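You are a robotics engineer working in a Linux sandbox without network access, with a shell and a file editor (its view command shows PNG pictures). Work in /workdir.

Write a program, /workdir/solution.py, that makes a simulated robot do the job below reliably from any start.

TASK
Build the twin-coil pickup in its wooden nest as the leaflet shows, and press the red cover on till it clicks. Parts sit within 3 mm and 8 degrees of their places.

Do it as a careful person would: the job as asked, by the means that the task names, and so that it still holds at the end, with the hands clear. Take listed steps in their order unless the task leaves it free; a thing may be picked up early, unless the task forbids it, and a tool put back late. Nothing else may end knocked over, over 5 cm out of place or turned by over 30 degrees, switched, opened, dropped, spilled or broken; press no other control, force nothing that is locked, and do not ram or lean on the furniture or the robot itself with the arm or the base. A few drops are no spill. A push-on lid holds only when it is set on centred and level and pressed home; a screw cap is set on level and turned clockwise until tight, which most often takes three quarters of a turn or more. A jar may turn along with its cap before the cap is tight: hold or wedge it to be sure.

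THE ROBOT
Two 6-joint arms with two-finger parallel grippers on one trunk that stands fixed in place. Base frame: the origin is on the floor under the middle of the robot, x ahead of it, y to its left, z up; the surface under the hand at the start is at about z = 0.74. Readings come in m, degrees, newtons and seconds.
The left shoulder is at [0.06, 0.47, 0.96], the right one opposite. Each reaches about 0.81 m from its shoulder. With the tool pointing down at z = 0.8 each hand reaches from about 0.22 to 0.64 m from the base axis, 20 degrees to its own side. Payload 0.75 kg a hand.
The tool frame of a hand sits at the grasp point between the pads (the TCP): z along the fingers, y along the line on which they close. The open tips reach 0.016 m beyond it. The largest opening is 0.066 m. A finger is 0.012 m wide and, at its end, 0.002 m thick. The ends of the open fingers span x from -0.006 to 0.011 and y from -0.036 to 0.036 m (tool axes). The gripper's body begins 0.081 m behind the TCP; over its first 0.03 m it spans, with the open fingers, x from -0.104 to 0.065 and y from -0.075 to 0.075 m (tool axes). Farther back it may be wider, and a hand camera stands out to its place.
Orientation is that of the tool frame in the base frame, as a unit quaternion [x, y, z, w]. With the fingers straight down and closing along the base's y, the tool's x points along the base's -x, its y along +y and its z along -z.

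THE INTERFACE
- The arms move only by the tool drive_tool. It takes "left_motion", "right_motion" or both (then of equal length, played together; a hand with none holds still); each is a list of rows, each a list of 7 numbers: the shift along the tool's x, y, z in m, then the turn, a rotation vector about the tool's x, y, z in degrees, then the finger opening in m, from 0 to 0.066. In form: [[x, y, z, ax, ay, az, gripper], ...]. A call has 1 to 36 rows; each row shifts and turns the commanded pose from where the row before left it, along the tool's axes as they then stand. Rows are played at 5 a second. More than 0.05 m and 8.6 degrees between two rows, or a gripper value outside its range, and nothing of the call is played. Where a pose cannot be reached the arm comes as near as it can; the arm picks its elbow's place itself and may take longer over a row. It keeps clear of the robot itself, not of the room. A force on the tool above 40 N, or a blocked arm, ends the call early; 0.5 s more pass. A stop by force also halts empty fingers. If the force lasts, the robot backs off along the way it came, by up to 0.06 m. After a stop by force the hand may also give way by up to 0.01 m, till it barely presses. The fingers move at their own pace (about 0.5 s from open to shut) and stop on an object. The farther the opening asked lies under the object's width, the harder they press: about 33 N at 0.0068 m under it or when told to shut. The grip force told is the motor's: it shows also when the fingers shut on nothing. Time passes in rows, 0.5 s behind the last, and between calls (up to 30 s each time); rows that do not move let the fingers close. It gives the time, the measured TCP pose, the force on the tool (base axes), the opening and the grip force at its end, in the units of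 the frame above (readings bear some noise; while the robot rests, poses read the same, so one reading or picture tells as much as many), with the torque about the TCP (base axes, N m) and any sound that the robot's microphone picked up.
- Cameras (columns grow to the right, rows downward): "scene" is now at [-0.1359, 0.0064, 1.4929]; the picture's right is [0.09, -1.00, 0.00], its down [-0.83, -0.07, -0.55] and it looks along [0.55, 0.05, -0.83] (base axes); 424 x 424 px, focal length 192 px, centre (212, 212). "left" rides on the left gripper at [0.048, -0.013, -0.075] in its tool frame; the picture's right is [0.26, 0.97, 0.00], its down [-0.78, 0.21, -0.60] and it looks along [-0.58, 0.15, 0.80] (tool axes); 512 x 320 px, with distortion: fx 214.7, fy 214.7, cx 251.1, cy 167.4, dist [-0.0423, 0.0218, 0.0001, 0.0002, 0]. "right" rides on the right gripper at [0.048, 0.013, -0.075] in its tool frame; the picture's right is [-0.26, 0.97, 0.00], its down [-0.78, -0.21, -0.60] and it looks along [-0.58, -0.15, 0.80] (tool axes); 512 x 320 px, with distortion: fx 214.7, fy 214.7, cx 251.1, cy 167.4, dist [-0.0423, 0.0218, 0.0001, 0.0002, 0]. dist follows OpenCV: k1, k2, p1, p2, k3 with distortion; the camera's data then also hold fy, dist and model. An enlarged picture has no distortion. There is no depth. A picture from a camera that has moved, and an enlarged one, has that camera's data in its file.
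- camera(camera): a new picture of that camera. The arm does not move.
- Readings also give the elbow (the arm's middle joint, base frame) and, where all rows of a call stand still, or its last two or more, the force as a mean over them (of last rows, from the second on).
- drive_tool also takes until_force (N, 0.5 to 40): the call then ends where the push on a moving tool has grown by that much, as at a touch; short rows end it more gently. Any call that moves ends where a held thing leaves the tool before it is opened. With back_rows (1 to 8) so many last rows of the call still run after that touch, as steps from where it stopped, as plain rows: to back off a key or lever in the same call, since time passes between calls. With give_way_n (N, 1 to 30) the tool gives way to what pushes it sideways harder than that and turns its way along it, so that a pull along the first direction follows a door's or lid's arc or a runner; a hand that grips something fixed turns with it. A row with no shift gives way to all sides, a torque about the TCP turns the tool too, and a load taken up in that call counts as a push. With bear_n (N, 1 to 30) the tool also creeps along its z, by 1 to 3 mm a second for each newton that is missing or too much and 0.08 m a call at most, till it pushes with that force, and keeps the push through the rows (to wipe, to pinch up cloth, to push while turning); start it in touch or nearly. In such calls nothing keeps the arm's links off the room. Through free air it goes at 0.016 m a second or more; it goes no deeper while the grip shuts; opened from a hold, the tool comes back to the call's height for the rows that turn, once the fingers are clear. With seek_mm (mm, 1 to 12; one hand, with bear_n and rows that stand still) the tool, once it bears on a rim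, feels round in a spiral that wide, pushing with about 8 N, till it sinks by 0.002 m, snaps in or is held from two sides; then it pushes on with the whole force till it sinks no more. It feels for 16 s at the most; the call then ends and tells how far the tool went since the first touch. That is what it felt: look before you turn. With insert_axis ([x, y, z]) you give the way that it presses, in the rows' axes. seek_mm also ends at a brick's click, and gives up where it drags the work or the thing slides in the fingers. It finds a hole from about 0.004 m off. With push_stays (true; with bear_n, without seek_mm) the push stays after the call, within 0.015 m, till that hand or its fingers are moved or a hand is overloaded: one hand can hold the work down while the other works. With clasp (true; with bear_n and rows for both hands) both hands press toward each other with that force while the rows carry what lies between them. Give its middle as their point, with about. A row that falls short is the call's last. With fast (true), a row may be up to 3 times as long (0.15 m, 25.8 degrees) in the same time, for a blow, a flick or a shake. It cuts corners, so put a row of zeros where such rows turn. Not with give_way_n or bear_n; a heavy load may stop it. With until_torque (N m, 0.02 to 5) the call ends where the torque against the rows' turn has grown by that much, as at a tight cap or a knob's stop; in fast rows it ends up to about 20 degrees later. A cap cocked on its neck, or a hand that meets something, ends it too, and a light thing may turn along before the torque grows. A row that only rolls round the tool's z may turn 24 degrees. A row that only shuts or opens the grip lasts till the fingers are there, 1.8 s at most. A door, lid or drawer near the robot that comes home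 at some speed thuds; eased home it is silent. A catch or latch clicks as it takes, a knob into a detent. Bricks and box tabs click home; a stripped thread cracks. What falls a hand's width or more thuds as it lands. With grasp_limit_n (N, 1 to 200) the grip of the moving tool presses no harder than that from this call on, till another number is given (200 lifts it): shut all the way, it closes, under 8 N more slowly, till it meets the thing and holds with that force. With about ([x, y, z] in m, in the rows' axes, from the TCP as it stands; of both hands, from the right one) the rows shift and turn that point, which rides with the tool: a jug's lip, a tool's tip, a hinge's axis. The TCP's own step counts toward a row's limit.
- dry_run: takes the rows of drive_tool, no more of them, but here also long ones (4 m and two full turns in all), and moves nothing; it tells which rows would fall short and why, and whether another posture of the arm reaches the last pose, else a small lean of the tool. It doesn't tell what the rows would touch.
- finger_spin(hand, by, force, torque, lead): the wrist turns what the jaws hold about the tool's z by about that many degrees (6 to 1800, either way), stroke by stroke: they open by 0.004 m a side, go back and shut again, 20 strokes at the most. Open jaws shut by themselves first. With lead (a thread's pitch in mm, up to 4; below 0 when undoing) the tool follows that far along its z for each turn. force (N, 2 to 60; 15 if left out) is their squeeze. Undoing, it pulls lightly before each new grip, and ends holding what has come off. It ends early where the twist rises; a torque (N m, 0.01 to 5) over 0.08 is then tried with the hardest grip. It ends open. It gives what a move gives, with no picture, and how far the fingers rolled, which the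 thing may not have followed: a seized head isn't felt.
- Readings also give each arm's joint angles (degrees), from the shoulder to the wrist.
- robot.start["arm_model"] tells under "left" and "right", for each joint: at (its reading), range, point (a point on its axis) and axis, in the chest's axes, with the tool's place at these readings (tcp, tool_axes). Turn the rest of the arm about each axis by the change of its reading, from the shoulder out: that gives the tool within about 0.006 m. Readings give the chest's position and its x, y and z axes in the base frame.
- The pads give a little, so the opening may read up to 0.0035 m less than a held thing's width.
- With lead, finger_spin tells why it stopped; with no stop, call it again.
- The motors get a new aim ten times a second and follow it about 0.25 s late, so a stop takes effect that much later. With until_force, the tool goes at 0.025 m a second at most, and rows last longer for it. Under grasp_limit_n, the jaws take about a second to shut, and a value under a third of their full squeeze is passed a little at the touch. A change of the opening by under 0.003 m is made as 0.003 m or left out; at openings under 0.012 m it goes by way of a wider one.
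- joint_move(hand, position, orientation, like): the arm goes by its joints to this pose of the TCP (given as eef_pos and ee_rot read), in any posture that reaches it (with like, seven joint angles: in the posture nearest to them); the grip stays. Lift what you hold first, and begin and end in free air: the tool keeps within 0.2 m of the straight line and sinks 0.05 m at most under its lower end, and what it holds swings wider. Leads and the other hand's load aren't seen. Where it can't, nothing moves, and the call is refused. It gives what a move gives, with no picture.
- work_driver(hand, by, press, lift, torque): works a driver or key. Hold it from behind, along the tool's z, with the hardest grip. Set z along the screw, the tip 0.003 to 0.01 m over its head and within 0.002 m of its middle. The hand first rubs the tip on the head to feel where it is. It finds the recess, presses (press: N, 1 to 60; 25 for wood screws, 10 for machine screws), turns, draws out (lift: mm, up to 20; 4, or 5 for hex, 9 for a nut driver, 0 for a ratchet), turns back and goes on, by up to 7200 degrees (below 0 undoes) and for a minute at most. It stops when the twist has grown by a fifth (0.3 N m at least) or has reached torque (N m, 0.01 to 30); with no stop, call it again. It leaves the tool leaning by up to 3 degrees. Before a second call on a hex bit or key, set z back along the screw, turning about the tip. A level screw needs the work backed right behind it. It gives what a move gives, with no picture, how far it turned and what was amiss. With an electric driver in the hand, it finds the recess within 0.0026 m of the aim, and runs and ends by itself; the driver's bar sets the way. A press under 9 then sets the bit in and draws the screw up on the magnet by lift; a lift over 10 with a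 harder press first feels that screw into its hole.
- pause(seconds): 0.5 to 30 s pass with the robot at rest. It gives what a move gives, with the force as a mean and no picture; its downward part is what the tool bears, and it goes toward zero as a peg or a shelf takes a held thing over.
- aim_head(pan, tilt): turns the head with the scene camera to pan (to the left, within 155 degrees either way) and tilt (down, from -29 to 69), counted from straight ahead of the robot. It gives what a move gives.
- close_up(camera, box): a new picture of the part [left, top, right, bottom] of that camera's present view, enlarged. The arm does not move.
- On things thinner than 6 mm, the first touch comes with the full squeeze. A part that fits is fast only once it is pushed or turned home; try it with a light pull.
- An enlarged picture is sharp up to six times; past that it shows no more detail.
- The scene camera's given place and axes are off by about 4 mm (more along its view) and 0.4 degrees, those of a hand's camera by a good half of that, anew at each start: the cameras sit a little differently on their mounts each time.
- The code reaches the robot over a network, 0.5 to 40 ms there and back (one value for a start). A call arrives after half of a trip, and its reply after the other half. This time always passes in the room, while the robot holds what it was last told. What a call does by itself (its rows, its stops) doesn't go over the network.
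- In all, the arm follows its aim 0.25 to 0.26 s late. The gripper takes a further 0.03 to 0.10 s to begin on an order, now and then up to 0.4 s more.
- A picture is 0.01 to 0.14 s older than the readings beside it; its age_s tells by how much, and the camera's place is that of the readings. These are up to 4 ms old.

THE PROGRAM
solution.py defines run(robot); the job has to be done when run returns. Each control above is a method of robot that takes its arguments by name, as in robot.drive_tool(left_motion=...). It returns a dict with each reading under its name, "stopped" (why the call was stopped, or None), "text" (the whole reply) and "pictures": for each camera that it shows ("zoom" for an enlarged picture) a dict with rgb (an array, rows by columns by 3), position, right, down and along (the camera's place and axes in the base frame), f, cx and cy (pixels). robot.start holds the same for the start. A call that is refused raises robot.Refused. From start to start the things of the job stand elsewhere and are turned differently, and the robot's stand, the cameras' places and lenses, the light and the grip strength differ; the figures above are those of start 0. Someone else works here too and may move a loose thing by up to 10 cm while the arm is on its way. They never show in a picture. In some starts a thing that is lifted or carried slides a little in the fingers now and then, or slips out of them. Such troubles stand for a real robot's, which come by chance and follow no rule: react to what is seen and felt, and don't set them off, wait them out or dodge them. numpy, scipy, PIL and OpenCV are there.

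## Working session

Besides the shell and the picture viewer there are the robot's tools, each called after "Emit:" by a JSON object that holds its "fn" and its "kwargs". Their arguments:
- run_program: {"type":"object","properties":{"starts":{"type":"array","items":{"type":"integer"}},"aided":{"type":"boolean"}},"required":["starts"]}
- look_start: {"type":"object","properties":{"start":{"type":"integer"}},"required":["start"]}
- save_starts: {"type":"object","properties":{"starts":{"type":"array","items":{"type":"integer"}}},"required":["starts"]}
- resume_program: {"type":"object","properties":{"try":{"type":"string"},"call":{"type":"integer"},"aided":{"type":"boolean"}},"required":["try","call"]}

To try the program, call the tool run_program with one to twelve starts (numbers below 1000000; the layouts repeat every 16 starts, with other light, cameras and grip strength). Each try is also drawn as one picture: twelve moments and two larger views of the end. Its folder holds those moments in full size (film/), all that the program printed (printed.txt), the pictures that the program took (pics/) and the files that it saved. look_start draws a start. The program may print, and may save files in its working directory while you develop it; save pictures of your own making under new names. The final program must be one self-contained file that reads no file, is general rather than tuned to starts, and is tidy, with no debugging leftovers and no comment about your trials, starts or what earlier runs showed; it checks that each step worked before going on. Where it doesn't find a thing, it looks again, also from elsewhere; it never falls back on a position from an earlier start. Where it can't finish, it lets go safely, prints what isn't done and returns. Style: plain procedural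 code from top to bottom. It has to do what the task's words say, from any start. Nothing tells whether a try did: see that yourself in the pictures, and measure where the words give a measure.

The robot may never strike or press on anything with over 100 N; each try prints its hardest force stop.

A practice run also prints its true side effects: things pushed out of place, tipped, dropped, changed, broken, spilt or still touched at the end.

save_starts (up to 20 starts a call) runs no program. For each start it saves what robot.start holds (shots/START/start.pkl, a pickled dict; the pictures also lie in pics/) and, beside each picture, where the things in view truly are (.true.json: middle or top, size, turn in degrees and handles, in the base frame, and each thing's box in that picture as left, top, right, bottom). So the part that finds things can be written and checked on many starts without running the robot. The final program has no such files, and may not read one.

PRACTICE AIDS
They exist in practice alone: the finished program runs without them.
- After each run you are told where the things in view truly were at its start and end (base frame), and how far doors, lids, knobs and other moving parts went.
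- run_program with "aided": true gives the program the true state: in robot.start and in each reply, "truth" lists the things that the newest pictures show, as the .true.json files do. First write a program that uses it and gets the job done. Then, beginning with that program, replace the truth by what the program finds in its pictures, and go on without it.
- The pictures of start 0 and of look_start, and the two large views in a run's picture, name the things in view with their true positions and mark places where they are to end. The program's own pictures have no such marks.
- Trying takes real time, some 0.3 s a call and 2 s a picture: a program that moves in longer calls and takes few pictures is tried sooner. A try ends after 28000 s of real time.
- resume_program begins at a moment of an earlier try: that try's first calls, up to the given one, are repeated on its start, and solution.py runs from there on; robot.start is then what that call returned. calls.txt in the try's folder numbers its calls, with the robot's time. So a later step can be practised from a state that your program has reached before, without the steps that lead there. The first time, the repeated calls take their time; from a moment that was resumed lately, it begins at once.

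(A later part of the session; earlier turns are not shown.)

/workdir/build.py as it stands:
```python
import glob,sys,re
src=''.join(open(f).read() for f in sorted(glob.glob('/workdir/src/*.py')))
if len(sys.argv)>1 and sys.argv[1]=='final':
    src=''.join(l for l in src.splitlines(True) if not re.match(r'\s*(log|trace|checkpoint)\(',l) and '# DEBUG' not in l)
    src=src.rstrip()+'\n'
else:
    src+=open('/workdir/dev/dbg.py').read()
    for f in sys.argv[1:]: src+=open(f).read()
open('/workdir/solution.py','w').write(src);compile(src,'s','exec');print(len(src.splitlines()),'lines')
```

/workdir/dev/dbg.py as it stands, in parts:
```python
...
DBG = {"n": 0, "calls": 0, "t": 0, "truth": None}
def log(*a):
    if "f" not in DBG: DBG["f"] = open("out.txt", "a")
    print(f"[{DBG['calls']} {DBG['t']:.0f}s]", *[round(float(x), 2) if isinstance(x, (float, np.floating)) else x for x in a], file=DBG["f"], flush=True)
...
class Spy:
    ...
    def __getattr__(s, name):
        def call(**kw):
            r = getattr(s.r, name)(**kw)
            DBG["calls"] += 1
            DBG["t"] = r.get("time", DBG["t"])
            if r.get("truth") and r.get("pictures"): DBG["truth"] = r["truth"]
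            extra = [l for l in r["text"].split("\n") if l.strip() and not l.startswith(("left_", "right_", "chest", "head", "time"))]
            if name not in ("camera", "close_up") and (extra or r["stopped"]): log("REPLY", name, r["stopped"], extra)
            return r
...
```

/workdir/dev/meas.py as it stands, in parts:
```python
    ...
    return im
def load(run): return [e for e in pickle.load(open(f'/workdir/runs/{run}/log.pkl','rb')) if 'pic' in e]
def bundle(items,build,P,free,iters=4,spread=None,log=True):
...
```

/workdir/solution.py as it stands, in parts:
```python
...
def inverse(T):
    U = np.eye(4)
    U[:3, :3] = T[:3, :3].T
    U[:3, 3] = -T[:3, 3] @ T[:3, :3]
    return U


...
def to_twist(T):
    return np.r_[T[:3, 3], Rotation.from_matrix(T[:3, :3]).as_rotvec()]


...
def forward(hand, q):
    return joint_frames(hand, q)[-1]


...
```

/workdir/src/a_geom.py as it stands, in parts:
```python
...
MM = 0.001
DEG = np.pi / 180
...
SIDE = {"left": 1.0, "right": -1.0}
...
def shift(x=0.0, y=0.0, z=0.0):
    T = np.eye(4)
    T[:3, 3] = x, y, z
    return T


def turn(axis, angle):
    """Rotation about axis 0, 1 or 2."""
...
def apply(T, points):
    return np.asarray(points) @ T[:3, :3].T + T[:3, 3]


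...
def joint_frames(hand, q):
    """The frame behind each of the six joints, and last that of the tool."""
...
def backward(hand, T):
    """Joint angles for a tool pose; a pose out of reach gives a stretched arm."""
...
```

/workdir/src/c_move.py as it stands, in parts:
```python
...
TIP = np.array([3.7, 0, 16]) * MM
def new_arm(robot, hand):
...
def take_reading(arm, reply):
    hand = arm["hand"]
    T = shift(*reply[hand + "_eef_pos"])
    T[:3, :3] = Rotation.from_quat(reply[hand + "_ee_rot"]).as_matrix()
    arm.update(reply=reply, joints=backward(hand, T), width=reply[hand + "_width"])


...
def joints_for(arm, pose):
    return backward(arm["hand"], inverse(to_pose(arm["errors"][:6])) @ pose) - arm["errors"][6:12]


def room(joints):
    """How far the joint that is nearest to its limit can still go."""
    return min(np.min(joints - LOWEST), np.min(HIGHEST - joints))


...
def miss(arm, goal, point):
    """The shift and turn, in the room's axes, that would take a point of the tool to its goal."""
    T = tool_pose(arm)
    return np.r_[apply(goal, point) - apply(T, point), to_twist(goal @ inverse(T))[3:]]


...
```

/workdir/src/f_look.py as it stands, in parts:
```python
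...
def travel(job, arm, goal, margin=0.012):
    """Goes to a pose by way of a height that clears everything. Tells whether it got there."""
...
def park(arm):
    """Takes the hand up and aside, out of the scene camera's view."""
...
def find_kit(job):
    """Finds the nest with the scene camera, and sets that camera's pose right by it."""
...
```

```bash
cd /workdir; cat runs/014_start3/out.txt; tail -3 runs/014_start3/calls.txt | cut -c1-200
```

```text
[1 4s] REPLY drive_tool None ["left joints allow a turn about the tool's z of: [210.0, -130.0]"]
[2 7s] REPLY drive_tool None ["right joints allow a turn about the tool's z of: [120.0, -220.0]"]
[5 8s] True [485.22  39.81 740.     0.     0.    90.26]
[6 17s] REPLY drive_tool None ["left joints allow a turn about the tool's z of: [50.0, -290.0]"]
[7 19s] REPLY drive_tool None ["left joints allow a turn about the tool's z of: [30.0, -310.0]"]
[9 26s] REPLY drive_tool None ["left joints allow a turn about the tool's z of: [30.0, -310.0]"]
[11 34s] REPLY drive_tool None ["left joints allow a turn about the tool's z of: [110.0, -240.0]"]
[13 41s] REPLY drive_tool None ["left joints allow a turn about the tool's z of: [190.0, -150.0]"]
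[15 46s] REPLY drive_tool None ["left joints allow a turn about the tool's z of: [270.0, -80.0]"]
[17 52s] REPLY drive_tool None ["left joints allow a turn about the tool's z of: [310.0, -40.0]"]
[19 58s] REPLY drive_tool None ["left joints allow a turn about the tool's z of: [310.0, -30.0]"]
[20 58s] calibrated left 7 7 [ 1.87 -1.77  0.17 -0.66 -0.4  -0.62 -1.08  0.    0.09  1.84  1.52  0.05  0.72 -0.84 -0.23 -0.1  -0.58 -0.37] [0.4  0.26 0.44 0.39 0.27 0.31 0.35 1.52 0.72 1.02 1.05 1.28 0.71 0.75]
[20 58s] [[-0.13 -1.57 -0.36 -0.12 -0.15  0.16]
 [ 0.1   0.65  0.27 -0.07 -0.05  0.16]]
[20 58s] q [ 39.85  45.73  68.66  21.77  49.87 115.78]
[21 66s] REPLY drive_tool None ["left joints allow a turn about the tool's z of: [290.0, -50.0]"]
[22 68s] REPLY drive_tool None ["left joints allow a turn about the tool's z of: [290.0, -50.0]"]
[22 68s] arrive [-0.78  0.56 -0.18  0.09 -0.01 -0.17]
[23 68s] REPLY drive_tool None ["left joints allow a turn about the tool's z of: [290.0, -50.0]"]
[23 68s] nudge [-0.43  0.17 -1.31  0.   -0.27 -0.2 ]
[24 68s] kit 0.94 [-0.13 -0.15 -0.23  0.01 -0.05  0.01]
[25 69s] REPLY drive_tool None ["left joints allow a turn about the tool's z of: [290.0, -60.0]"]
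[25 69s]  step [-0.73  0.34 -3.18 -0.08 -0.15 -0.06]
[26 70s] REPLY drive_tool None ["left joints allow a turn about the tool's z of: [290.0, -60.0]"]
[26 70s]  step [-1.66  0.62 -1.71  0.19  0.15  0.09]
[27 71s] REPLY drive_tool None ["left joints allow a turn about the tool's z of: [290.0, -60.0]"]
[27 71s]  step [ 1.68 -0.66  3.71 -0.31 -0.84  0.13]
[28 72s] REPLY drive_tool None ["left joints allow a turn about the tool's z of: [290.0, -60.0]"]
[28 72s]  step [-0.37  0.13 -0.19  0.13 -0.51  0.48]
[28 72s] q [ 40.03  42.26  75.34  22.85  46.89 114.21]
[29 74s] REPLY drive_tool None ["left joints allow a turn about the tool's z of: [290.0, -50.0]"]
[30 76s] REPLY drive_tool None ["left joints allow a turn about the tool's z of: [290.0, -60.0]"]
[30 76s] arrive [ 0.07 -0.71  0.72 -0.08 -0.14 -0.19]
[31 77s] REPLY drive_tool None ["left joints allow a turn about the tool's z of: [290.0, -60.0]"]
[31 77s] nudge [ 0.3  -1.02  1.72 -0.24 -0.3  -0.17]
[32 77s] kit 0.93 [-0.33 -0.54  0.1  -0.09 -0.   -0.03]
[33 78s] REPLY drive_tool None ["left joints allow a turn about the tool's z of: [290.0, -60.0]"]
[33 78s]  step [-0.39 -0.18 -1.6  -0.   -0.03 -0.07]
[34 79s] REPLY drive_tool None ["left joints allow a turn about the tool's z of: [290.0, -60.0]"]
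[34 79s]  step [-0.68  1.44 -3.41  0.17  0.15 -0.03]
[35 79s] REPLY drive_tool None ["left joints allow a turn about the tool's z of: [290.0, -60.0]"]
[35 79s]  step [ 0.65 -0.02  0.91 -0.34 -0.33  0.05]
[36 80s] REPLY drive_tool None ["left joints allow a turn about the tool's z of: [290.0, -60.0]"]
[36 80s]  step [ 1.07 -0.01 -1.99 -0.33 -0.29  0.21]
[36 80s] q [ 40.22  39.07  81.44  23.97  44.21 112.68]
[37 83s] REPLY drive_tool None ["left joints allow a turn about the tool's z of: [290.0, -60.0]"]
[38 85s] REPLY drive_tool None ["left joints allow a turn about the tool's z of: [290.0, -60.0]"]
[38 85s] arrive [ 0.26 -0.77  1.21 -0.1  -0.13 -0.31]
[39 86s] REPLY drive_tool None ["left joints allow a turn about the tool's z of: [280.0, -60.0]"]
[39 86s] nudge [ 0.78 -0.87  3.3  -0.25 -0.25 -0.14]
[40 86s] kit 0.95 [-0.69 -0.63  0.07 -0.12  0.03 -0.02]
[41 86s] REPLY drive_tool None ["left joints allow a turn about the tool's z of: [280.0, -60.0]"]
[41 86s]  step [ 0.01 -0.05  0.59 -0.09 -0.09 -0.17]
[42 87s] REPLY drive_tool None ["left joints allow a turn about the tool's z of: [280.0, -60.0]"]
[42 87s]  step [ 0.02  0.13 -0.71 -0.17 -0.17 -0.16]
[43 88s] REPLY drive_tool None ["left joints allow a turn about the tool's z of: [280.0, -60.0]"]
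[43 88s]  step [-0.96  0.38 -0.93 -0.01  0.03 -0.05]
[44 89s] REPLY drive_tool None ["left joints allow a turn about the tool's z of: [280.0, -60.0]"]
[44 89s]  step [ 0.15  0.1  -0.09 -0.15 -0.21  0.32]
[44 89s] q [ 40.43  36.08  87.11  25.15  41.74 111.16]
[45 91s] REPLY drive_tool None ["left joints allow a turn about the tool's z of: [290.0, -60.0]"]
[46 93s] REPLY drive_tool None ["left joints allow a turn about the tool's z of: [280.0, -60.0]"]
[46 93s] arrive [ 0.44  0.34 -0.21  0.07 -0.2  -0.04]
[47 94s] REPLY drive_tool None ["left joints allow a turn about the tool's z of: [280.0, -60.0]"]
[47 94s] nudge [ 0.77 -0.12  0.04 -0.19 -0.27  0.04]
[48 94s] kit 0.89 [ 0.02 -0.08 -0.51  0.03 -0.02 -0.  ]
[49 95s] REPLY drive_tool None ["left joints allow a turn about the tool's z of: [280.0, -60.0]"]
[49 95s]  step [ 0.42  0.28  0.54 -0.19 -0.27  0.02]
[50 96s] REPLY drive_tool None ["left joints allow a turn about the tool's z of: [280.0, -60.0]"]
[50 96s]  step [ 0.18  0.35 -0.22 -0.27 -0.19 -0.01]
[51 96s] REPLY drive_tool None ["left joints allow a turn about the tool's z of: [280.0, -60.0]"]
[51 96s]  step [ 0.12  0.1  -0.88 -0.26 -0.3   0.18]
[52 97s] REPLY drive_tool None ["left joints allow a turn about the tool's z of: [280.0, -60.0]"]
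[52 97s]  step [-1.01  0.2  -0.66 -0.17 -0.08  0.03]
[52 97s] q [ 40.65  33.25  92.44  26.38  39.46 109.64]
[53 100s] REPLY drive_tool None ["left joints allow a turn about the tool's z of: [290.0, -60.0]"]
[54 102s] REPLY drive_tool None ["left joints allow a turn about the tool's z of: [280.0, -60.0]"]
[54 102s] arrive [ 0.88 -0.27  1.62 -0.36 -0.08 -0.  ]
[55 102s] REPLY drive_tool None ["left joints allow a turn about the tool's z of: [280.0, -60.0]"]
[55 102s] nudge [ 1.15 -0.91  1.93 -0.63 -0.32  0.04]
[56 102s] kit 0.91 [-0.16 -0.43 -0.4   0.02 -0.02 -0.01]
[57 104s] REPLY drive_tool None ["left joints allow a turn about the tool's z of: [280.0, -60.0]"]
[57 104s]  step [ 0.24  0.03 -1.49 -0.35 -0.08 -0.02]
[58 104s] REPLY drive_tool None ["left joints allow a turn about the tool's z of: [280.0, -60.0]"]
[58 104s]  step [-1.    1.5  -2.43 -0.03  0.32  0.21]
[59 105s] REPLY drive_tool None ["left joints allow a turn about the tool's z of: [280.0, -60.0]"]
[59 105s]  step [-0.81  0.88 -1.61 -0.19  0.09 -0.08]
[60 106s] REPLY drive_tool None ["left joints allow a turn about the tool's z of: [280.0, -60.0]"]
[60 106s]  step [ 0.07 -0.04 -1.6  -0.44 -0.13  0.04]
[60 106s] [[-0.27 -2.03 -0.36 -0.19 -0.03  0.22]
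 [ 0.14  0.81  0.75 -0.14  0.07  0.22]]
[61 110s] REPLY drive_tool None ["left joints allow a turn about the tool's z of: [290.0, -60.0]"]
[62 117s] REPLY drive_tool None ["right joints allow a turn about the tool's z of: [250.0, -90.0]"]
[63 122s] REPLY drive_tool None ["right joints allow a turn about the tool's z of: [330.0, -20.0]"]
[65 126s] REPLY drive_tool None ["right joints allow a turn about the tool's z of: [310.0, -30.0]"]
[67 131s] REPLY drive_tool None ["right joints allow a turn about the tool's z of: [310.0, -40.0]"]
[69 139s] REPLY drive_tool None ["right joints allow a turn about the tool's z of: [90.0, -250.0]"]
[70 141s] REPLY drive_tool None ["right joints allow a turn about the tool's z of: [70.0, -270.0]"]
[72 145s] REPLY drive_tool None ["right joints allow a turn about the tool's z of: [60.0, -280.0]"]
[74 151s] REPLY drive_tool None ["right joints allow a turn about the tool's z of: [50.0, -300.0]"]
[76 156s] REPLY drive_tool None ["right joints allow a turn about the tool's z of: [20.0, -330.0]"]
[77 156s] calibrated right 7 7 [ 0.99 -0.28  0.33  0.89 -0.7   0.48  0.    0.37 -0.12  0.04 -0.7   2.44 -0.02  1.55  0.42 -0.05 -1.12  0.89] [0.45 0.43 0.58 0.49 0.42 0.59 0.49 0.69 1.59 0.85 0.69 0.82 0.8  0.62]
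[77 156s] [[-0.04 -1.81 -0.17 -0.03 -0.34  0.05]
 [ 0.16  0.33  0.44  0.02 -0.24  0.05]]
[77 156s] q [ 44.8   66.23  27.91  18.66  69.88 126.9 ]
[78 166s] REPLY drive_tool None ["right joints allow a turn about the tool's z of: [40.0, -300.0]"]
[79 169s] REPLY drive_tool None ["right joints allow a turn about the tool's z of: [40.0, -300.0]"]
[79 169s] arrive [ 0.   -1.24  7.71  0.26 -0.23 -0.12]
[80 170s] REPLY drive_tool None ["right joints allow a turn about the tool's z of: [40.0, -300.0]"]
[80 170s] nudge [-0.08 -1.25  4.5   0.19 -0.31 -0.14]
[81 170s] kit 0.95 [ 0.11 -0.16 -0.17  0.05 -0.    0.02]
[82 171s] REPLY drive_tool None ["right joints allow a turn about the tool's z of: [40.0, -300.0]"]
[82 171s]  step [-0.8  -0.79  3.92 -0.06  0.44 -0.14]
[83 172s] REPLY drive_tool None ["right joints allow a turn about the tool's z of: [40.0, -300.0]"]
[83 172s]  step [-2.22 -3.1  -7.61 -0.59  0.77 -0.24]
[84 172s] REPLY drive_tool None ["right joints allow a turn about the tool's z of: [40.0, -300.0]"]
[84 172s]  step [ -2.44  -3.32 -11.14  -0.67   0.85  -0.22]
[85 173s] REPLY drive_tool None ["right joints allow a turn about the tool's z of: [40.0, -300.0]"]
[85 173s]  step [-2.75 -0.6  -1.41 -0.16  0.76  0.26]
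[85 173s] q [ 46.5   64.26  31.85  18.42  67.48 127.95]
[86 175s] REPLY drive_tool None ["right joints allow a turn about the tool's z of: [40.0, -300.0]"]
[87 176s] REPLY drive_tool None ['right hand out of reach, approached as far as the arm can: row 1 (row 1: joint 2 at its end (1 is at the shoulder); short by 0.006 m and 0.0 degrees)', "right joints allow a turn about the tool's z of: [40.0, -300.0]"]
[87 176s] arrive [ -9.54  -9.09 -63.46  -3.03   2.74  -0.  ]
[88 178s] REPLY drive_tool None ["right joints allow a turn about the tool's z of: [50.0, -290.0]"]
[88 178s] nudge [ 66.95  96.92 -25.03   0.69   4.6    1.13]
[89 178s] kit 0.92 [-0.77  0.71 -0.43  0.   -0.08  0.04]
[90 179s] REPLY drive_tool None ["right joints allow a turn about the tool's z of: [50.0, -300.0]"]
[90 179s]  step [ 11.89  16.46 -23.97  -1.44   2.25  -0.15]
[91 180s] REPLY drive_tool None ["right joints allow a turn about the tool's z of: [40.0, -300.0]"]
[91 180s]  step [ -1.05  -2.08 -29.15  -2.27   1.6   -0.47]
[92 180s] REPLY drive_tool None ["right joints allow a turn about the tool's z of: [40.0, -300.0]"]
[92 180s]  step [ -4.89  -5.15 -26.29  -2.01   1.45  -0.17]
[93 181s] REPLY drive_tool None ["right joints allow a turn about the tool's z of: [40.0, -300.0]"]
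[93 181s]  step [ -3.03  -3.28 -16.15  -1.16   0.42   0.1 ]
[93 181s] q [ 48.22  62.85  34.67  18.1   65.61 129.25]
[94 183s] REPLY drive_tool None ["right joints allow a turn about the tool's z of: [0.0, -10.0]"]
[95 184s] REPLY drive_tool None ['right hand out of reach, approached as far as the arm can: row 1 (row 1: the arm is stretched; short by 0.032 m and 3.0 degrees)', "right joints allow a turn about the tool's z of: [40.0, -310.0]"]
[95 184s] arrive [-10.07 -11.9  -87.12  -4.27   3.6   -0.41]
[96 186s] REPLY drive_tool None ["right joints allow a turn about the tool's z of: [50.0, -300.0]"]
[96 186s] nudge [ 71.72 104.99 -59.83  -0.08   6.2    1.13]
[97 186s] kit 0.94 [-0.38  0.28 -0.17 -0.04  0.02  0.02]
[98 187s] REPLY drive_tool None ["right joints allow a turn about the tool's z of: [50.0, -300.0]"]
[98 187s]  step [ 17.52  18.04 -30.11  -2.28   3.    -0.65]
[99 188s] REPLY drive_tool None ["right joints allow a turn about the tool's z of: [40.0, -300.0]"]
[99 188s]  step [ -0.52  -5.15 -51.35  -2.6    3.    -0.59]
[100 188s] REPLY drive_tool None ["right joints allow a turn about the tool's z of: [40.0, -300.0]"]
[100 188s]  step [ -1.98  -5.26 -42.67  -2.13   1.72  -0.37]
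[101 189s] REPLY drive_tool None ["right joints allow a turn about the tool's z of: [40.0, -300.0]"]
[101 189s]  step [  0.34  -4.62 -34.49  -1.46   1.29  -0.55]
[101 189s] q [ 49.96  61.82  36.72  17.71  64.11 130.72]
[102 191s] REPLY drive_tool None ['right hand out of reach, approached as far as the arm can: row 5 (row 5: the arm is stretched; short by 0.02 m and 1.0 degrees)', "right joints allow a turn about the tool's z of: [40.0, -310.0]"]
[103 192s] REPLY drive_tool None ['right hand out of reach, approached as far as the arm can: row 1 (row 1: the arm is stretched; short by 0.043 m and 5.0 degrees)', "right joints allow a turn about the tool's z of: [40.0, -300.0]"]
[103 192s] arrive [-17.42 -14.56 -92.75  -5.82   4.94  -1.45]
[104 193s] REPLY drive_tool None ["right joints allow a turn about the tool's z of: [50.0, -290.0]"]
[104 193s] nudge [ 36.86  70.19 -83.64  -3.76   8.09  -0.88]
[105 193s] kit 0.9 [-0.84  0.38 -0.06  0.1   0.03 -0.02]
[106 194s] REPLY drive_tool None ["right joints allow a turn about the tool's z of: [50.0, -300.0]"]
[106 194s]  step [  4.42   7.57 -42.32  -4.12   4.34  -1.45]
[107 195s] REPLY drive_tool None ["right joints allow a turn about the tool's z of: [40.0, -300.0]"]
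[107 195s]  step [-11.74  -3.83 -52.28  -4.36   3.56  -0.72]
[108 196s] REPLY drive_tool None ["right joints allow a turn about the tool's z of: [40.0, -300.0]"]
[108 196s]  step [ -5.85  -6.28 -45.42  -2.92   2.99  -1.34]
[109 196s] REPLY drive_tool None ["right joints allow a turn about the tool's z of: [40.0, -300.0]"]
[109 196s]  step [-10.07  -1.23 -40.33  -2.73   2.17  -0.6 ]
[109 196s] q [ 51.7   61.08  38.18  17.25  62.9  132.32]
[110 199s] REPLY drive_tool None ["right joints allow a turn about the tool's z of: [40.0, -300.0]"]
[111 200s] REPLY drive_tool None ['right hand out of reach, approached as far as the arm can: row 2 (row 2: the arm is stretched; short by 0.031 m and 3.0 degrees)', "right joints allow a turn about the tool's z of: [40.0, -310.0]"]
[111 200s] arrive [ -19.86  -14.14 -124.66   -7.57    5.85   -1.44]
[112 203s] REPLY drive_tool None ["right hand out of reach, approached as far as the arm can: row 11 (row 11: the arm would meet the robot's body; short by 0.028 m and 1.0 degrees)", "right joints allow a turn about the tool's z of: [20.0, 0.0]"]
[112 203s] nudge [214.07 415.51 -43.21   2.82  23.19  -2.24]
[113 203s] kit 0.0 [0. 0. 0. 0. 0. 0.]
[114 203s] REPLY drive_tool None ["right hand out of reach, approached as far as the arm can: row 1 (row 1: the arm would meet the robot's body; short by 0.046 m and 5.0 degrees)", "right joints allow a turn about the tool's z of: [20.0, 0.0]"]
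[114 203s]  step [214.47 415.94 -46.1    2.75  23.11  -2.25]
[115 204s] REPLY drive_tool None ["right joints allow a turn about the tool's z of: [20.0, 0.0]"]
[115 204s]  step [218.03 428.25 -53.61   3.39  22.55  -3.34]
[116 205s] REPLY drive_tool None ["right joints allow a turn about the tool's z of: [40.0, -300.0]"]
[116 205s]  step [ 262.13  453.49 -116.35   24.66    1.06    0.97]
[117 207s] REPLY drive_tool None ['right hand out of reach, approached as far as the arm can: row 4 (row 4: joint 6 at its end (1 is at the shoulder); short by 0.006 m and 2.0 degrees)', "right joints allow a turn about the tool's z of: [0.0, -350.0]"]
[117 207s]  step [ 203.97  338.39 -175.37   13.8    24.69   10.91]
[117 207s] [[-0.2  -3.67  1.49  0.7  -9.13 -0.85]
 [ 3.15  4.14  4.98  0.75 -9.03 -0.85]]
[117 207s] CHECKPOINT
115 204.1 s drive_tool
116 205.4 s drive_tool
117 206.8 s drive_tool
```

```bash
cd /workdir && sed -i 's/if l.strip() and not l.startswith/if l.strip() and "joints allow" not in l and not l.startswith/' dev/dbg.py && cat > /tmp/x2.py <<'EOF'
REC=[]
_drive=drive
def drive(arm,commands,**o):
    ok=_drive(arm,commands,**o)
    REC.append(dict(h=arm["hand"],c=backward(arm["hand"],arm["command"]),q=arm["joints"],qr=np.delete(arm["reply"][arm["hand"]+"_joint angles"],2)*DEG,t=arm["reply"]["time"],n=len(commands),tag=DBG.get("tag")))
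    return ok
def jac(arm,point):
    frames = joint_frames(arm["hand"], arm["joints"] + arm["errors"][6:12])
    axes = [F[:3, 1] if j in (1, 2, 4) else -SIDE[arm["hand"]] * F[:3, 2] for j, F in enumerate(frames[:6])]
    return np.array([np.r_[np.cross(a, apply(frames[-1], point) - F[:3, 3]), a] for a, F in zip(axes, frames)]).T
W=1/np.array([0.1*MM,0.1*MM,0.3*MM,DEG,DEG,0.2*DEG])
def ls(J,w,e,used): return np.linalg.lstsq(w[:,None]*J*used,w*e,rcond=None)[0]
def run(robot):
    robot=Spy(robot)
    job={"robot":robot,"arms":{h:new_arm(robot,h) for h in SIDE},"things":[],"built":[]}
    for a in job["arms"].values(): park(a)
    find_kit(job)
    h="left";arm=job["arms"][h]
    rng=np.random.default_rng(0)
    for var in "ABCD":
        E=[]
        for k in range(7):
            while True:
                goal=job["nest"]@shift(rng.uniform(-.1,.2),rng.uniform(-.15,.15),0.06)@turn(2,rng.uniform(0,7))@turn(1,np.pi+rng.uniform(10,35)*DEG)@shift(*-TIP)
                q=joints_for(arm,goal)
                if room(q)>10*DEG and q[5]>0: break
            DBG["tag"]="travel"
            travel(job,arm,shift(z=.05)@goal);travel(job,arm,shift(z=.024)@goal)
            DBG["tag"]=var
            row=[miss(arm,shift(z=.024)@goal,TIP)]
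            for z in range(21,-1,-3):
                e=miss(arm,goal,TIP);J=jac(arm,TIP);c=backward(h,arm["command"])
                down=np.array([0,0,-3*MM,0,0,0]);lat=e*[1,1,0,0,0,1]
                if var=="A": dq=np.linalg.solve(J,down+.5*lat)
                if var=="B": dq=np.linalg.solve(J,down)+.7*ls(J,W*[1,1,0,1,1,1],lat,np.array([0,0,0,1,1,1]))
                if var in "CD": dq=ls(J,W,down+.7*lat,np.array([0,1,0,1,1,1]))
                drive(arm,[c+dq]*(1 if var=="D" else 2))
                row.append(miss(arm,shift(z=z*MM)@goal,TIP))
                if z==12: time.sleep(2)
            E.append(row)
        E=np.array(E)/np.repeat([MM,DEG],3)
        log(var,"lateral rms by step",np.sqrt((E[:,:,:2]**2).sum(2).mean(0)),"z mean",E[:,:,2].mean(0),"dz sd",np.diff(E[:,:,2],axis=1).std(0),"rot rms",np.sqrt((E[:,-1,3:]**2).mean(0)))
    pickle.dump(REC,open("rec.pkl","wb"))
EOF
python3 build.py /tmp/x2.py
```

```text
1044 lines
```

Emit:
{"fn": "run_program", "kwargs": {"starts": [3], "aided": true}}

```text
start 3: the program ran to its end; ended at 468 s after 286 calls; force stops 0; side effects: none; picture: runs/015_start3/film.png
truly, at the start (base frame, m): green pickup base middle [0.34, 0.219, 0.752], turned 48.0 degrees; grey bar magnet middle [0.413, 0.125, 0.744], turned -129.0 degrees; wound coil middle [0.35, -0.103, 0.747], turned -132.0 degrees; grey bar magnet middle [0.48, -0.082, 0.744], turned 159.0 degrees; wound coil middle [0.596, -0.107, 0.747], turned 64.0 degrees; steel pole piece middle [0.327, 0.02, 0.75], turned 55.0 degrees; steel pole piece middle [0.397, 0.0, 0.75], turned -157.0 degrees; steel pole piece middle [0.334, 0.123, 0.75], turned -49.0 degrees; steel pole piece middle [0.46, 0.296, 0.75], turned -36.0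 degrees; steel pole piece middle [0.308, -0.019, 0.75], turned 18.0 degrees; steel pole piece middle [0.406, 0.037, 0.75], turned 112.0 degrees; steel pole piece middle [0.6, 0.289, 0.75], turned -60.0 degrees; steel pole piece middle [0.424, -0.147, 0.75], turned -45.0 degrees; red pickup cover middle [0.615, 0.078, 0.754], turned 122.0 degrees; silver knurled nut middle [0.375, 0.355, 0.744], turned -90.0 degrees; silver knurled nut middle [0.435, 0.355, 0.744], turned -90.0 degrees
truly, at the end (base frame, m): green pickup base middle [0.34, 0.219, 0.752], turned 48.0 degrees; grey bar magnet middle [0.413, 0.125, 0.744], turned -129.0 degrees; wound coil middle [0.35, -0.103, 0.747], turned -132.0 degrees; grey bar magnet middle [0.48, -0.082, 0.744], turned 159.0 degrees; wound coil middle [0.596, -0.107, 0.747], turned 64.0 degrees; steel pole piece middle [0.327, 0.02, 0.75], turned 55.0 degrees; steel pole piece middle [0.397, 0.0, 0.75], turned -157.0 degrees; steel pole piece middle [0.334, 0.123, 0.75], turned -49.0 degrees; steel pole piece middle [0.46, 0.296, 0.75], turned -36.0 degrees; steel pole piece middle [0.308, -0.019, 0.75], turned 18.0 degrees; steel pole piece middle [0.406, 0.037, 0.75], turned 112.0 degrees; steel pole piece middle [0.6, 0.289, 0.75], turned -60.0 degrees; steel pole piece middle [0.424, -0.147, 0.75], turned -45.0 degrees; red pickup cover middle [0.615, 0.078, 0.754], turned 122.0 degrees; silver knurled nut middle [0.375, 0.355, 0.744], turned -90.0 degrees; silver knurled nut middle [0.435, 0.355, 0.744], turned -90.0 degrees
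truly, parts that move: brown carton left bottom flap turns from 90 (shut) to 0 (open) degrees: 0 at the start, 0 to 0 on the way, 0 at the end; brown carton front bottom flap turns from 90 (shut) to 0 (open) degrees: 0 at the start, 0 to 0 on the way, 0 at the end
```

```bash
cd /workdir && cat runs/015_start3/out.txt; python3 - <<'EOF'
import pickle,numpy as np
np.set_printoptions(precision=2,suppress=True,linewidth=200)
R=pickle.load(open('/workdir/runs/015_start3/rec.pkl','rb'))
for k in range(1,len(R)):
    if 143<=k<174: print(R[k]['tag'][:2],'dc',np.degrees(R[k]['c']-R[k-1]['c']),'c-q',np.degrees(R[k]['c']-R[k]['q']))
EOF
```

```text
[76 137s] A lateral rms by step [1.79 1.51 1.65 1.67 0.77 1.14 1.65 1.7  1.27] z mean [-0.89 -0.75  0.17 -0.47 -0.53 -0.45 -0.05  0.06 -0.55] dz sd [1.17 1.52 1.69 1.53 1.08 1.25 1.11 0.78] rot rms [0.29 0.33 0.19]
[146 248s] B lateral rms by step [1.   0.78 1.   1.17 1.06 1.27 0.77 1.11 0.96] z mean [-1.05 -0.64 -0.29 -0.2  -0.05 -0.38 -0.46 -1.04 -1.26] dz sd [0.41 1.23 0.88 1.09 1.82 1.7  1.42 1.06] rot rms [0.43 0.21 0.19]
[216 364s] C lateral rms by step [2.05 1.17 0.95 1.32 1.35 1.52 1.33 1.3  1.13] z mean [-1.85 -0.69 -1.35 -1.22 -0.67 -0.29  0.45 -0.04 -1.31] dz sd [0.93 0.87 1.32 1.45 1.12 1.25 1.27 0.88] rot rms [0.45 0.43 0.14]
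[286 468s] D lateral rms by step [1.56 2.05 1.33 1.08 1.47 1.19 0.77 1.14 1.32] z mean [0.02 0.87 0.98 1.17 1.05 1.51 1.42 0.98 0.75] dz sd [1.52 0.83 0.88 0.85 0.87 1.06 1.28 0.7 ] rot rms [0.47 0.46 0.22]
tr dc [ 0.17  2.13  1.88  0.31 -4.09 -0.44] c-q [ 0.24  0.73  0.38 -0.12 -0.24  0.07]
C dc [ 0.02  0.34 -0.01  0.13 -0.06 -0.09] c-q [ 0.17  0.65  0.16  0.11  0.21 -0.11]
C dc [ 0.01  0.33  0.03  0.08 -0.22 -0.07] c-q [ 0.2   0.63  0.13 -0.17  0.07  0.06]
C dc [ 0.01  0.32  0.07 -0.08 -0.43  0.03] c-q [ 0.18  0.73  0.4  -0.23 -0.22 -0.05]
C dc [ 0.    0.36 -0.06 -0.15 -0.03 -0.03] c-q [ 0.11  0.58  0.19 -0.07 -0.09  0.07]
C dc [-0.    0.35  0.03 -0.02 -0.51  0.18] c-q [-0.03  0.58  0.24  0.19 -0.41  0.07]
C dc [ 0.    0.35  0.02 -0.14 -0.55  0.26] c-q [-0.02  0.48  0.24  0.01 -0.81 -0.02]
C dc [-0.01  0.38 -0.01 -0.08 -0.63 -0.08] c-q [ 0.01  0.64  0.28 -0.02 -0.37  0.18]
C dc [-0.01  0.34 -0.04  0.03  0.15  0.05] c-q [-0.02  0.72  0.29 -0.15 -0.11  0.15]
tr dc [-19.63 -11.37  11.11  29.01  -0.28 -57.2 ] c-q [-0.06 -1.84  0.5  -0.36 -0.28  0.15]
tr dc [ 0.45  4.91  1.14  1.79 -3.15 -2.82] c-q [-0.01  0.52  0.45 -0.55 -0.32 -0.25]
C dc [ 0.01  0.28 -0.05 -0.57 -0.37  0.01] c-q [-0.    0.43  0.39 -0.31 -0.64  0.07]
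C dc [-0.01  0.39 -0.02  0.19 -0.6  -0.09] c-q [-0.07  0.71  0.16 -0.77  0.01  0.66]
C dc [-0.01  0.33 -0.03 -0.23 -0.02  0.24] c-q [-0.04  0.66  0.16 -0.83  0.08  0.67]
C dc [ 0.01  0.38 -0.03  0.08 -0.08 -0.19] c-q [-0.07  0.64  0.04 -0.49  0.01  0.37]
C dc [-0.02  0.42  0.02  0.54 -0.46 -0.58] c-q [-0.05  0.53  0.06 -0.01 -0.49 -0.1 ]
C dc [ 0.01  0.44  0.03  0.69 -0.79 -0.78] c-q [-0.    0.42  0.19 -0.43 -0.51  0.05]
C dc [ 0.01  0.34  0.04  0.09 -0.3  -0.31] c-q [ 0.    0.55  0.17 -0.63 -0.4   0.27]
C dc [ 0.    0.36 -0.06 -0.09 -0.04 -0.07] c-q [-0.05  0.68  0.19 -0.45 -0.38  0.1 ]
tr dc [  1.61  13.06 -40.83 -29.93  25.86  48.65] c-q [ 0.17  0.28  0.09 -0.55 -0.38  0.31]
tr dc [ 0.07  1.42  2.61  0.06 -3.85 -0.22] c-q [-0.04  0.05  0.93 -0.38 -0.63 -0.09]
C dc [-0.01  0.27  0.02 -0.28 -0.12  0.07] c-q [-0.06  0.05  1.09 -0.5  -0.82 -0.07]
C dc [ 0.01  0.26  0.05 -0.21 -0.22  0.06] c-q [-0.03  0.31  0.89 -0.75 -0.69  0.06]
C dc [-0.01  0.3  -0.03 -0.12 -0.12  0.01] c-q [-0.06  0.31  0.8  -0.6  -0.63 -0.  ]
C dc [ 0.01  0.31 -0.03 -0.06 -0.2   0.01] c-q [ 0.01  0.29  0.96 -0.66 -0.82  0.16]
C dc [ 0.    0.27  0.07  0.1  -0.28  0.02] c-q [-0.03  0.14  0.92 -0.52 -0.9   0.17]
C dc [-0.    0.32 -0.    0.09 -0.39  0.02] c-q [-0.01  0.1   0.86 -0.43 -0.99  0.27]
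C dc [-0.01  0.3   0.05  0.17 -0.5  -0.02] c-q [-0.04  0.1   1.06 -0.18 -0.95 -0.28]
C dc [-0.01  0.32 -0.03  0.2  -0.01 -0.43] c-q [-0.03  0.4   1.01 -0.31 -0.77 -0.14]
tr dc [ 27.72 -10.93   9.52  15.5    4.98 -45.61] c-q [ 0.19 -2.01 -0.09  0.12  0.48  0.3 ]
tr dc [ 0.07  3.92  1.2   0.86 -3.03 -1.32] c-q [ 0.24  0.51  0.74  0.48 -0.51 -0.02]
```

```bash
cd /workdir && python3 - <<'EOF'
exec(open('/workdir/dev/off.py').read())
R=pickle.load(open('/workdir/runs/015_start3/rec.pkl','rb'))
S=np.repeat([MM,DEG],3)
def d(a,b):
    A,B=forward('left',a),forward('left',b);return np.r_[A[:3,3]-B[:3,3],to_twist(A@inverse(B))[3:]]/S
for k in range(3,43):
    if R[k]['tag']=='travel':
        if R[k+1]['tag']!='travel': print('q',R[k]['q']/DEG)
        else: continue
    print(np.round(d(R[k]['c'],R[k-1]['c']),1),'q-c',np.round(d(R[k]['q'],R[k]['c']),1),np.degrees(R[k]['c']-R[k]['q']),round(R[k]['t']-R[k-1]['t'],1))
EOF
sed -n '/def run/,$p' runs/012_start0/solution.py; cut -c1-200 runs/012_start0/out.txt | head -50
```

```text
q [ 32.02  52.77  48.41   7.05  71.4  137.01]
[ -1.8   3.7 -29.4   0.2   0.7   0.1] q-c [ 1.  -4.1  6.5 -0.1 -0.1  0.1] [-0.29 -0.3   1.83  0.08 -1.29 -0.59] 2.1
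[-0.3  1.4 -3.   0.   0.  -0. ] q-c [ 1.2 -4.3  5.6 -0.2 -0.1 -0. ] [-0.26 -0.42  1.88 -0.05 -1.25 -0.36] 1.0
[-0.2  0.8 -3.  -0.  -0.  -0. ] q-c [-0.8 -3.2  1.4  0.1  0.3  0.1] [-0.29 -0.45  1.17 -0.01 -0.96 -0.49] 0.9
[ 1.  -0.2 -3.  -0.   0.   0. ] q-c [-1.2 -2.1  4.5  0.1  0.3  0.1] [-0.22  0.02  0.87 -0.01 -1.13 -0.45] 0.9
[ 0.7 -0.6 -3.   0.  -0.  -0. ] q-c [-0.5 -2.4  7.  -0.1 -0.1  0.1] [-0.23  0.43  0.52  0.05 -0.73 -0.45] 1.0
[-0.1 -0.1 -3.  -0.   0.   0. ] q-c [-0.9 -1.5  5.3 -0.   0.2  0.1] [-0.15  0.21  0.62 -0.04 -0.98 -0.36] 2.9
[ 0.3 -0.6 -3.   0.  -0.  -0. ] q-c [-1.2 -0.7  3.1  0.2  0.5  0.1] [-0.09 -0.07  0.77 -0.01 -1.2  -0.32] 0.9
[ 0.3 -0.7 -3.   0.   0.   0. ] q-c [-1.1 -0.4  3.4  0.2  0.5  0.1] [-0.06 -0.02  0.75 -0.01 -1.22 -0.29] 1.0
[ 0.  -0.5 -3.   0.  -0.  -0. ] q-c [-0.  -0.6  5.3 -0.   0.2  0.1] [-0.01  0.17  0.72 -0.05 -1.04 -0.23] 0.9
q [40.14 41.92 73.42  6.3  91.68 12.37]
[ -4.    2.5 -39.8   1.3   1.5  -0. ] q-c [ 4.  -0.8  6.4 -0.6 -0.9  0.3] [ 0.24  0.68  0.41  0.07 -0.06 -0.14] 2.1
[-0.6 -0.3 -3.  -0.  -0.   0. ] q-c [ 4.5 -0.3  7.3 -0.6 -0.9  0.3] [ 0.31  0.76  0.44  0.1  -0.18 -0.09] 1.0
[-0.6 -0.4 -3.   0.   0.  -0. ] q-c [ 4.1 -0.2  6.2 -0.4 -0.8  0.3] [ 0.28  0.64  0.4   0.14 -0.16 -0.12] 0.9
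[-0.1 -0.3 -3.  -0.  -0.   0. ] q-c [ 4.   0.   7.  -0.4 -0.8  0.3] [ 0.28  0.77  0.33  0.14 -0.21 -0.12] 0.9
[ 0.1 -0.2 -3.   0.   0.  -0. ] q-c [ 4.1 -0.3  7.  -0.6 -0.9  0.3] [ 0.28  0.82  0.28  0.09 -0.07 -0.11] 1.0
[-0.   0.1 -3.   0.   0.  -0. ] q-c [ 3.5 -0.6  6.6 -0.4 -0.8  0.3] [ 0.2   0.74  0.3   0.11 -0.15 -0.19] 2.9
[ 0.3  0.1 -3.  -0.  -0.   0. ] q-c [ 3.4 -0.9  5.9 -0.3 -0.8  0.4] [ 0.14  0.64  0.35  0.15 -0.14 -0.38] 0.9
[ 0.2  0.2 -3.   0.   0.   0. ] q-c [ 3.3 -1.6  6.9 -0.6 -0.9  0.3] [ 0.11  0.81  0.28  0.02 -0.05 -0.25] 1.0
[ 0.2  0.5 -3.  -0.   0.  -0. ] q-c [ 3.  -2.3  7.  -0.4 -0.8  0.3] [ 0.02  0.67  0.52  0.02 -0.28 -0.37] 0.9
q [46.43 29.96 90.66 11.48 57.45 98.01]
[ -1.2   4.8 -45.    1.7   1.7   0.6] q-c [ 2.6 -3.3  8.5 -0.6 -0.7 -0.2] [-0.12  0.64  0.74  0.24 -0.45 -0.17] 2.1
[-0.3 -0.1 -3.  -0.  -0.  -0.1] q-c [ 2.7 -2.9  8.4 -0.5 -0.7  0. ] [-0.07  0.69  0.64  0.24 -0.4  -0.31] 0.9
[-0.2 -0.2 -3.  -0.  -0.  -0.1] q-c [ 3.4 -2.4  7.2 -0.5 -0.7  0.1] [ 0.03  0.56  0.6   0.22 -0.25 -0.28] 1.0
[-0.4 -0.4 -3.  -0.  -0.  -0.1] q-c [ 4.  -2.2  8.  -0.5 -0.8  0.3] [ 0.06  0.64  0.66  0.36 -0.35 -0.5 ] 0.9
[-0.5 -0.3 -3.  -0.  -0.  -0.1] q-c [ 3.8 -2.5  8.3 -0.7 -0.8  0. ] [ 0.1   0.73  0.53  0.13 -0.18 -0.01] 0.9
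[-0.3  0.  -3.   0.   0.   0.1] q-c [ 4.2 -2.4  8.6 -0.7 -0.7 -0.1] [ 0.17  0.66  0.72  0.07 -0.46  0.17] 2.9
[-0.3 -0.1 -3.   0.   0.   0.1] q-c [ 4.2 -2.5  7.9 -0.7 -0.7 -0.2] [ 0.17  0.59  0.69  0.05 -0.37  0.29] 1.0
[-0.1  0.1 -3.   0.   0.   0.1] q-c [ 4.3 -2.1  7.5 -0.5 -0.6  0.2] [ 0.17  0.51  0.78  0.17 -0.54 -0.21] 0.9
[-0.1 -0.2 -3.  -0.  -0.  -0.2] q-c [ 4.  -2.1  8.3 -0.5 -0.7  0.4] [ 0.12  0.71  0.61  0.26 -0.41 -0.5 ] 1.0
q [34.89 49.39 56.88 13.11 88.82 39.51]
[ -4.5   4.3 -30.8   0.8   0.9  -0.1] q-c [ 1.4 -4.8  8.1 -0.7 -0.6  0.2] [-0.25  0.48  0.83 -0.3  -0.29 -0.45] 2.2
[ 0.4  0.8 -3.  -0.  -0.  -0.1] q-c [ 1.8 -4.8  8.  -0.6 -0.6  0.3] [-0.22  0.4   0.96 -0.29 -0.36 -0.54] 0.9
[-0.1  0.4 -3.  -0.  -0.  -0.1] q-c [ 1.5 -4.7  7.8 -0.6 -0.6  0.4] [-0.23  0.48  0.78 -0.3  -0.25 -0.62] 0.9
[ 0.2  0.1 -2.9 -0.  -0.  -0.1] q-c [ 0.8 -3.3  6.2 -0.5 -0.3 -0.1] [-0.17  0.28  0.77 -0.22 -0.54 -0.09] 1.0
[ 0.4 -0.6 -3.  -0.  -0.   0.2] q-c [ 1.6 -3.5  7.  -0.7 -0.8 -0.1] [-0.16  0.66  0.29 -0.17  0.1  -0.02] 0.9
[-0.2 -0.2 -3.   0.   0.   0. ] q-c [ 1.8 -3.   7.  -0.6 -0.6 -0.1] [-0.1   0.53  0.5  -0.14 -0.16 -0.01] 2.9
[-0.2 -0.4 -3.  -0.  -0.  -0. ] q-c [ 2.3 -2.7  6.8 -0.6 -0.6  0. ] [-0.05  0.5   0.53 -0.14 -0.16 -0.07] 1.0
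[-0.3 -0.3 -3.  -0.  -0.   0. ] q-c [ 3.1 -2.3  6.4 -0.7 -0.8  0.2] [ 0.04  0.52  0.44 -0.15  0.07 -0.06] 0.9
[-0.5 -0.3 -3.  -0.  -0.  -0.1] q-c [ 3.5 -2.2  6.3 -0.6 -0.7  0.4] [ 0.08  0.46  0.55 -0.16  0.02 -0.25] 0.9
def run(robot):
    sys.stdout=open('out.txt','w')
    np.set_printoptions(suppress=True,linewidth=200)
    a=A(robot); h='right';a.quiet=1
    a.go('left',[0.3,0.4,1.0],down())
    q=ik(h,np.array([0.47,-0.05,0.86]),down(90,-25)@rz(np.pi))
    goq(a,h,q)
    def show(tag):
        qc=ik(h,*a.cmd[h]); qq=qread(a,h); p,R=fk(h,qq)
        print(tag,a.r['time'],np.round(np.degrees((qq+ik(h,*a.pose(h)))/2-qc),2),np.round(1e3*(a.pose(h)[0]-a.cmd[h][0]),1),np.round(a.r[h+'_force']))
    for tag,kw in [('gw',dict(give_way_n=30)),('uf',dict(until_force=40)),('fast',dict(fast=True)),('jm',None)]:
        goq(a,h,q);a.r=robot.pause(seconds=30)
        for k in range(12):
            qq=q+np.radians([0,0,0,0,0.1*(k+1),0])
            if kw: playq(a,h,[qq],**kw)
            else:
                p,R=fk(h,qq);a.r=robot.joint_move(hand=h,position=p.tolist(),orientation=Rot.from_matrix(R).as_quat().tolist(),like=np.insert(np.degrees(qq),2,0).tolist());a.cmd[h]=(p,R)
            show(tag)
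        print([l for l in a.r['text'].split('\n') if not l.startswith(('left','right','chest','head'))])
    a.save();sys.stdout.flush()
gw 37.8 [-0.   -0.31  0.38  0.39 -0.27 -0.46] [-0.8  0.4  1.4] [-1. -1.  1.]
gw 38.5 [-0.   -0.31  0.38  0.39 -0.37 -0.46] [-0.5  0.5  1.3] [-1.  1.  1.]
gw 39.2 [-0.01 -0.25  0.26  0.32  0.23 -0.28] [-1.7 -0.3  0.9] [-7. -6. -0.]
gw 39.9 [-0.02 -0.23  0.22  0.38  0.17 -0.32] [-1.3 -0.1  1.1] [-7. -6. -0.]
gw 40.6 [-0.02 -0.22  0.19  0.38  0.09 -0.31] [-0.9  0.2  1.2] [-1. -1.  0.]
gw 41.4 [-0.02 -0.16  0.2   0.38 -0.02 -0.31] [-0.6  0.3  1.2] [-1. -1.  1.]
gw 42.1 [-0.02 -0.16  0.2   0.38 -0.12 -0.32] [-0.3  0.5  1.2] [-1. -1.  1.]
gw 42.8 [-0.   -0.16  0.21  0.31 -0.25 -0.27] [0.  0.6 1.1] [3. 2. 1.]
gw 43.5 [-0.   -0.18  0.25  0.3   0.12 -0.27] [-1.3 -0.1  0.8] [-5. -3. -0.]
gw 44.2 [ 0.   -0.18  0.23  0.3   0.03 -0.26] [-0.9  0.1  1. ] [-5. -4. -0.]
gw 44.9 [-0.   -0.17  0.17  0.3  -0.06 -0.26] [-0.5  0.3  1. ] [-2. -2. -1.]
gw 45.7 [-0.   -0.17  0.17  0.25 -0.16 -0.26] [-0.2  0.4  1.1] [-3. -2.  0.]
['time: 45.7']
uf 78.0 [-0.07  0.18 -0.45  0.1   0.63 -0.  ] [-0.1  0.2  0.6] [-1. -1.  0.]
uf 78.7 [-0.07  0.18 -0.5   0.1   0.52 -0.01] [0.2 0.3 0.5] [-1. -0.  0.]
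uf 79.4 [-0.07  0.18 -0.44  0.11  0.42 -0.01] [0.5 0.5 0.5] [4. 2. 2.]
uf 80.2 [-0.07  0.17 -0.41  0.11  0.3  -0.02] [0.7 0.5 0.5] [4. 3. 1.]
uf 80.9 [-0.07  0.17 -0.39  0.12  0.18 -0.03] [0.9 0.7 0.3] [4. 3. 1.]
uf 81.6 [-0.06  0.13  0.21  0.15 -0.22 -0.04] [-0.4 -0.4 -2.5] [5. 4. 0.]
uf 82.3 [-0.06  0.13  0.21  0.26 -0.3  -0.07] [-0.3 -0.  -2.3] [ 1.  2. -1.]
uf 83.0 [-0.07  0.13  0.22  0.27 -0.41 -0.08] [ 0.   0.  -2.4] [1. 0. 1.]
uf 83.7 [-0.07  0.12  0.29  0.27 -0.52 -0.13] [ 0.2  0.2 -2.4] [4. 4. 0.]
uf 84.4 [-0.08  0.12  0.3   0.49 -0.41 -0.7 ] [-0.2  0.1 -2.3] [ 1.  3. -0.]
uf 85.2 [-0.1   0.16  0.24  0.54 -0.41 -0.72] [-0.   0.2 -2.4] [ 3.  2. -0.]
uf 86.0 [-0.1   0.12  0.3   0.19 -0.09 -0.38] [-0.7 -1.2 -2.8] [-0. -1.  0.]
['time: 86.0']
fast 118.3 [-0.09  0.21 -0.16  0.22  0.26 -0.11] [-0.2 -0.3 -1.4] [-1.  0.  1.]
fast 119.0 [-0.09  0.23 -0.19  0.22  0.17 -0.1 ] [ 0.2 -0.1 -1.4] [3. 2. 1.]
fast 119.8 [-0.1   0.2   0.06  0.25 -0.13 -0.17] [ 0.2 -0.5 -2.2] [5. 4. 0.]
fast 120.5 [-0.11  0.24  0.05  0.34 -0.14 -0.18] [ 0.3 -0.3 -2.2] [ 3.  4. -0.]
fast 121.2 [-0.11  0.23  0.07  0.35 -0.25 -0.18] [ 0.5 -0.1 -2.3] [3. 2. 1.]
fast 121.9 [-0.09  0.23  0.26  0.35 -0.39 -0.29] [ 0.1 -0.3 -3.2] [5. 4. 1.]
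fast 122.6 [-0.1   0.23  0.27  0.47 -0.48 -0.33] [ 0.2 -0.  -3.1] [2. 3. 1.]
fast 123.3 [-0.1   0.22  0.31  0.47 -0.6  -0.34] [ 0.4  0.  -3.2] [3. 2. 0.]
fast 124.1 [-0.12  0.24  0.27  0.18 -0.28 -0.19] [ 0.1 -1.2 -3.8] [ 2.  2. -0.]
fast 124.9 [-0.11  0.22  0.32  0.24 -0.41 -0.19] [ 0.2 -1.1 -3.8] [ 2.  3. -0.]
fast 125.6 [-0.11  0.2   0.42  0.25 -0.54 -0.16] [ 0.4 -1.  -3.8] [ 3.  2. -2.]
fast 126.3 [-0.12  0.21  0.37  0.37 -0.17 -0.56] [-0.7 -1.2 -3.6] [-1. -0. -0.]
['time: 126.3']
jm 158.7 [-0.18  0.25  0.07  0.02  0.07 -0.35] [ 0.2 -1.8 -3.2] [2. 1. 2.]
jm 159.4 [-0.18  0.34  0.13  0.02 -0.05 -0.33] [ 0.4 -1.9 -4.3] [ 1. -0.  3.]
jm 160.1 [-0.17  0.33  0.17  0.03 -0.17 -0.33] [ 0.5 -1.7 -4.4] [0. 1. 3.]
jm 160.8 [-0.2   0.34  0.2   0.11 -0.28 -0.4 ] [ 0.7 -1.7 -4.6] [2. 1. 2.]
jm 161.5 [-0.09  0.4   0.22 -0.23  0.07  0.06] [-0.6 -2.4 -5.7] [-5. -3.  1.]
jm 162.2 [-0.09  0.4   0.24 -0.23 -0.05  0.05] [-0.4 -2.3 -5.8] [-4. -3.  2.]
jm 162.9 [-0.09  0.4   0.26 -0.23 -0.17  0.05] [-0.2 -2.1 -5.8] [1. 0. 1.]
jm 163.7 [-0.09  0.38  0.3  -0.22 -0.29  0.03] [ 0.  -2.2 -5.9] [2. 1. 2.]
jm 164.4 [-0.09  0.4   0.34 -0.24 -0.34  0.05] [ 0.  -2.1 -6.1] [3. 2. 2.]
jm 165.1 [-0.07  0.4   0.35 -0.17 -0.18  0.04] [-0.7 -2.1 -6.3] [-4. -4.  1.]
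jm 165.8 [-0.07  0.43  0.31 -0.19 -0.21  0.06] [-0.5 -2.  -6.5] [0. 0. 1.]
```

```bash
cd /workdir && cat > /tmp/a1.py <<'EOF'
exec(open('/workdir/dev/off.py').read())
def jac(h,q):
    frames = joint_frames(h,q)
    axes = [F[:3, 1] if j in (1, 2, 4) else -SIDE[h] * F[:3, 2] for j, F in enumerate(frames[:6])]
    return np.array([np.r_[np.cross(a, frames[-1][:3,3] - F[:3, 3]), a] for a, F in zip(axes, frames)]).T
import matplotlib;matplotlib.use('Agg');import matplotlib.pyplot as plt
fig,ax=plt.subplots(3,6,figsize=(18,9))
for i,run in enumerate(['010_start0','010_start18','011_start0']):
    L=pickle.load(open(f'/workdir/runs/{run}/log.pkl','rb'))
    for h in SIDE:
        D=[]
        for e in L:
            if 'q' in e and e['h']==h:
                a={'hand':h};take_reading(a,e['r']);q=a['joints']
                D.append(np.r_[(e['q']-q)/DEG,-jac(h,q).T@np.r_[e['r'][h+'_force'],e['r'][h+'_wrist_torque']]])
        D=np.array(D)
        if len(D):
            for j in range(6): ax[i,j].plot(D[:,j],D[:,6+j],'.');ax[i,j].grid(True)
plt.tight_layout();plt.savefig('/tmp/p.png',dpi=80)
EOF
python3 /tmp/a1.py
```

```text
Traceback (most recent call last):
  File "/tmp/a1.py", line 6, in <module>
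    import matplotlib;matplotlib.use('Agg');import matplotlib.pyplot as plt
    ^^^^^^^^^^^^^^^^^
ModuleNotFoundError: No module named 'matplotlib'
```

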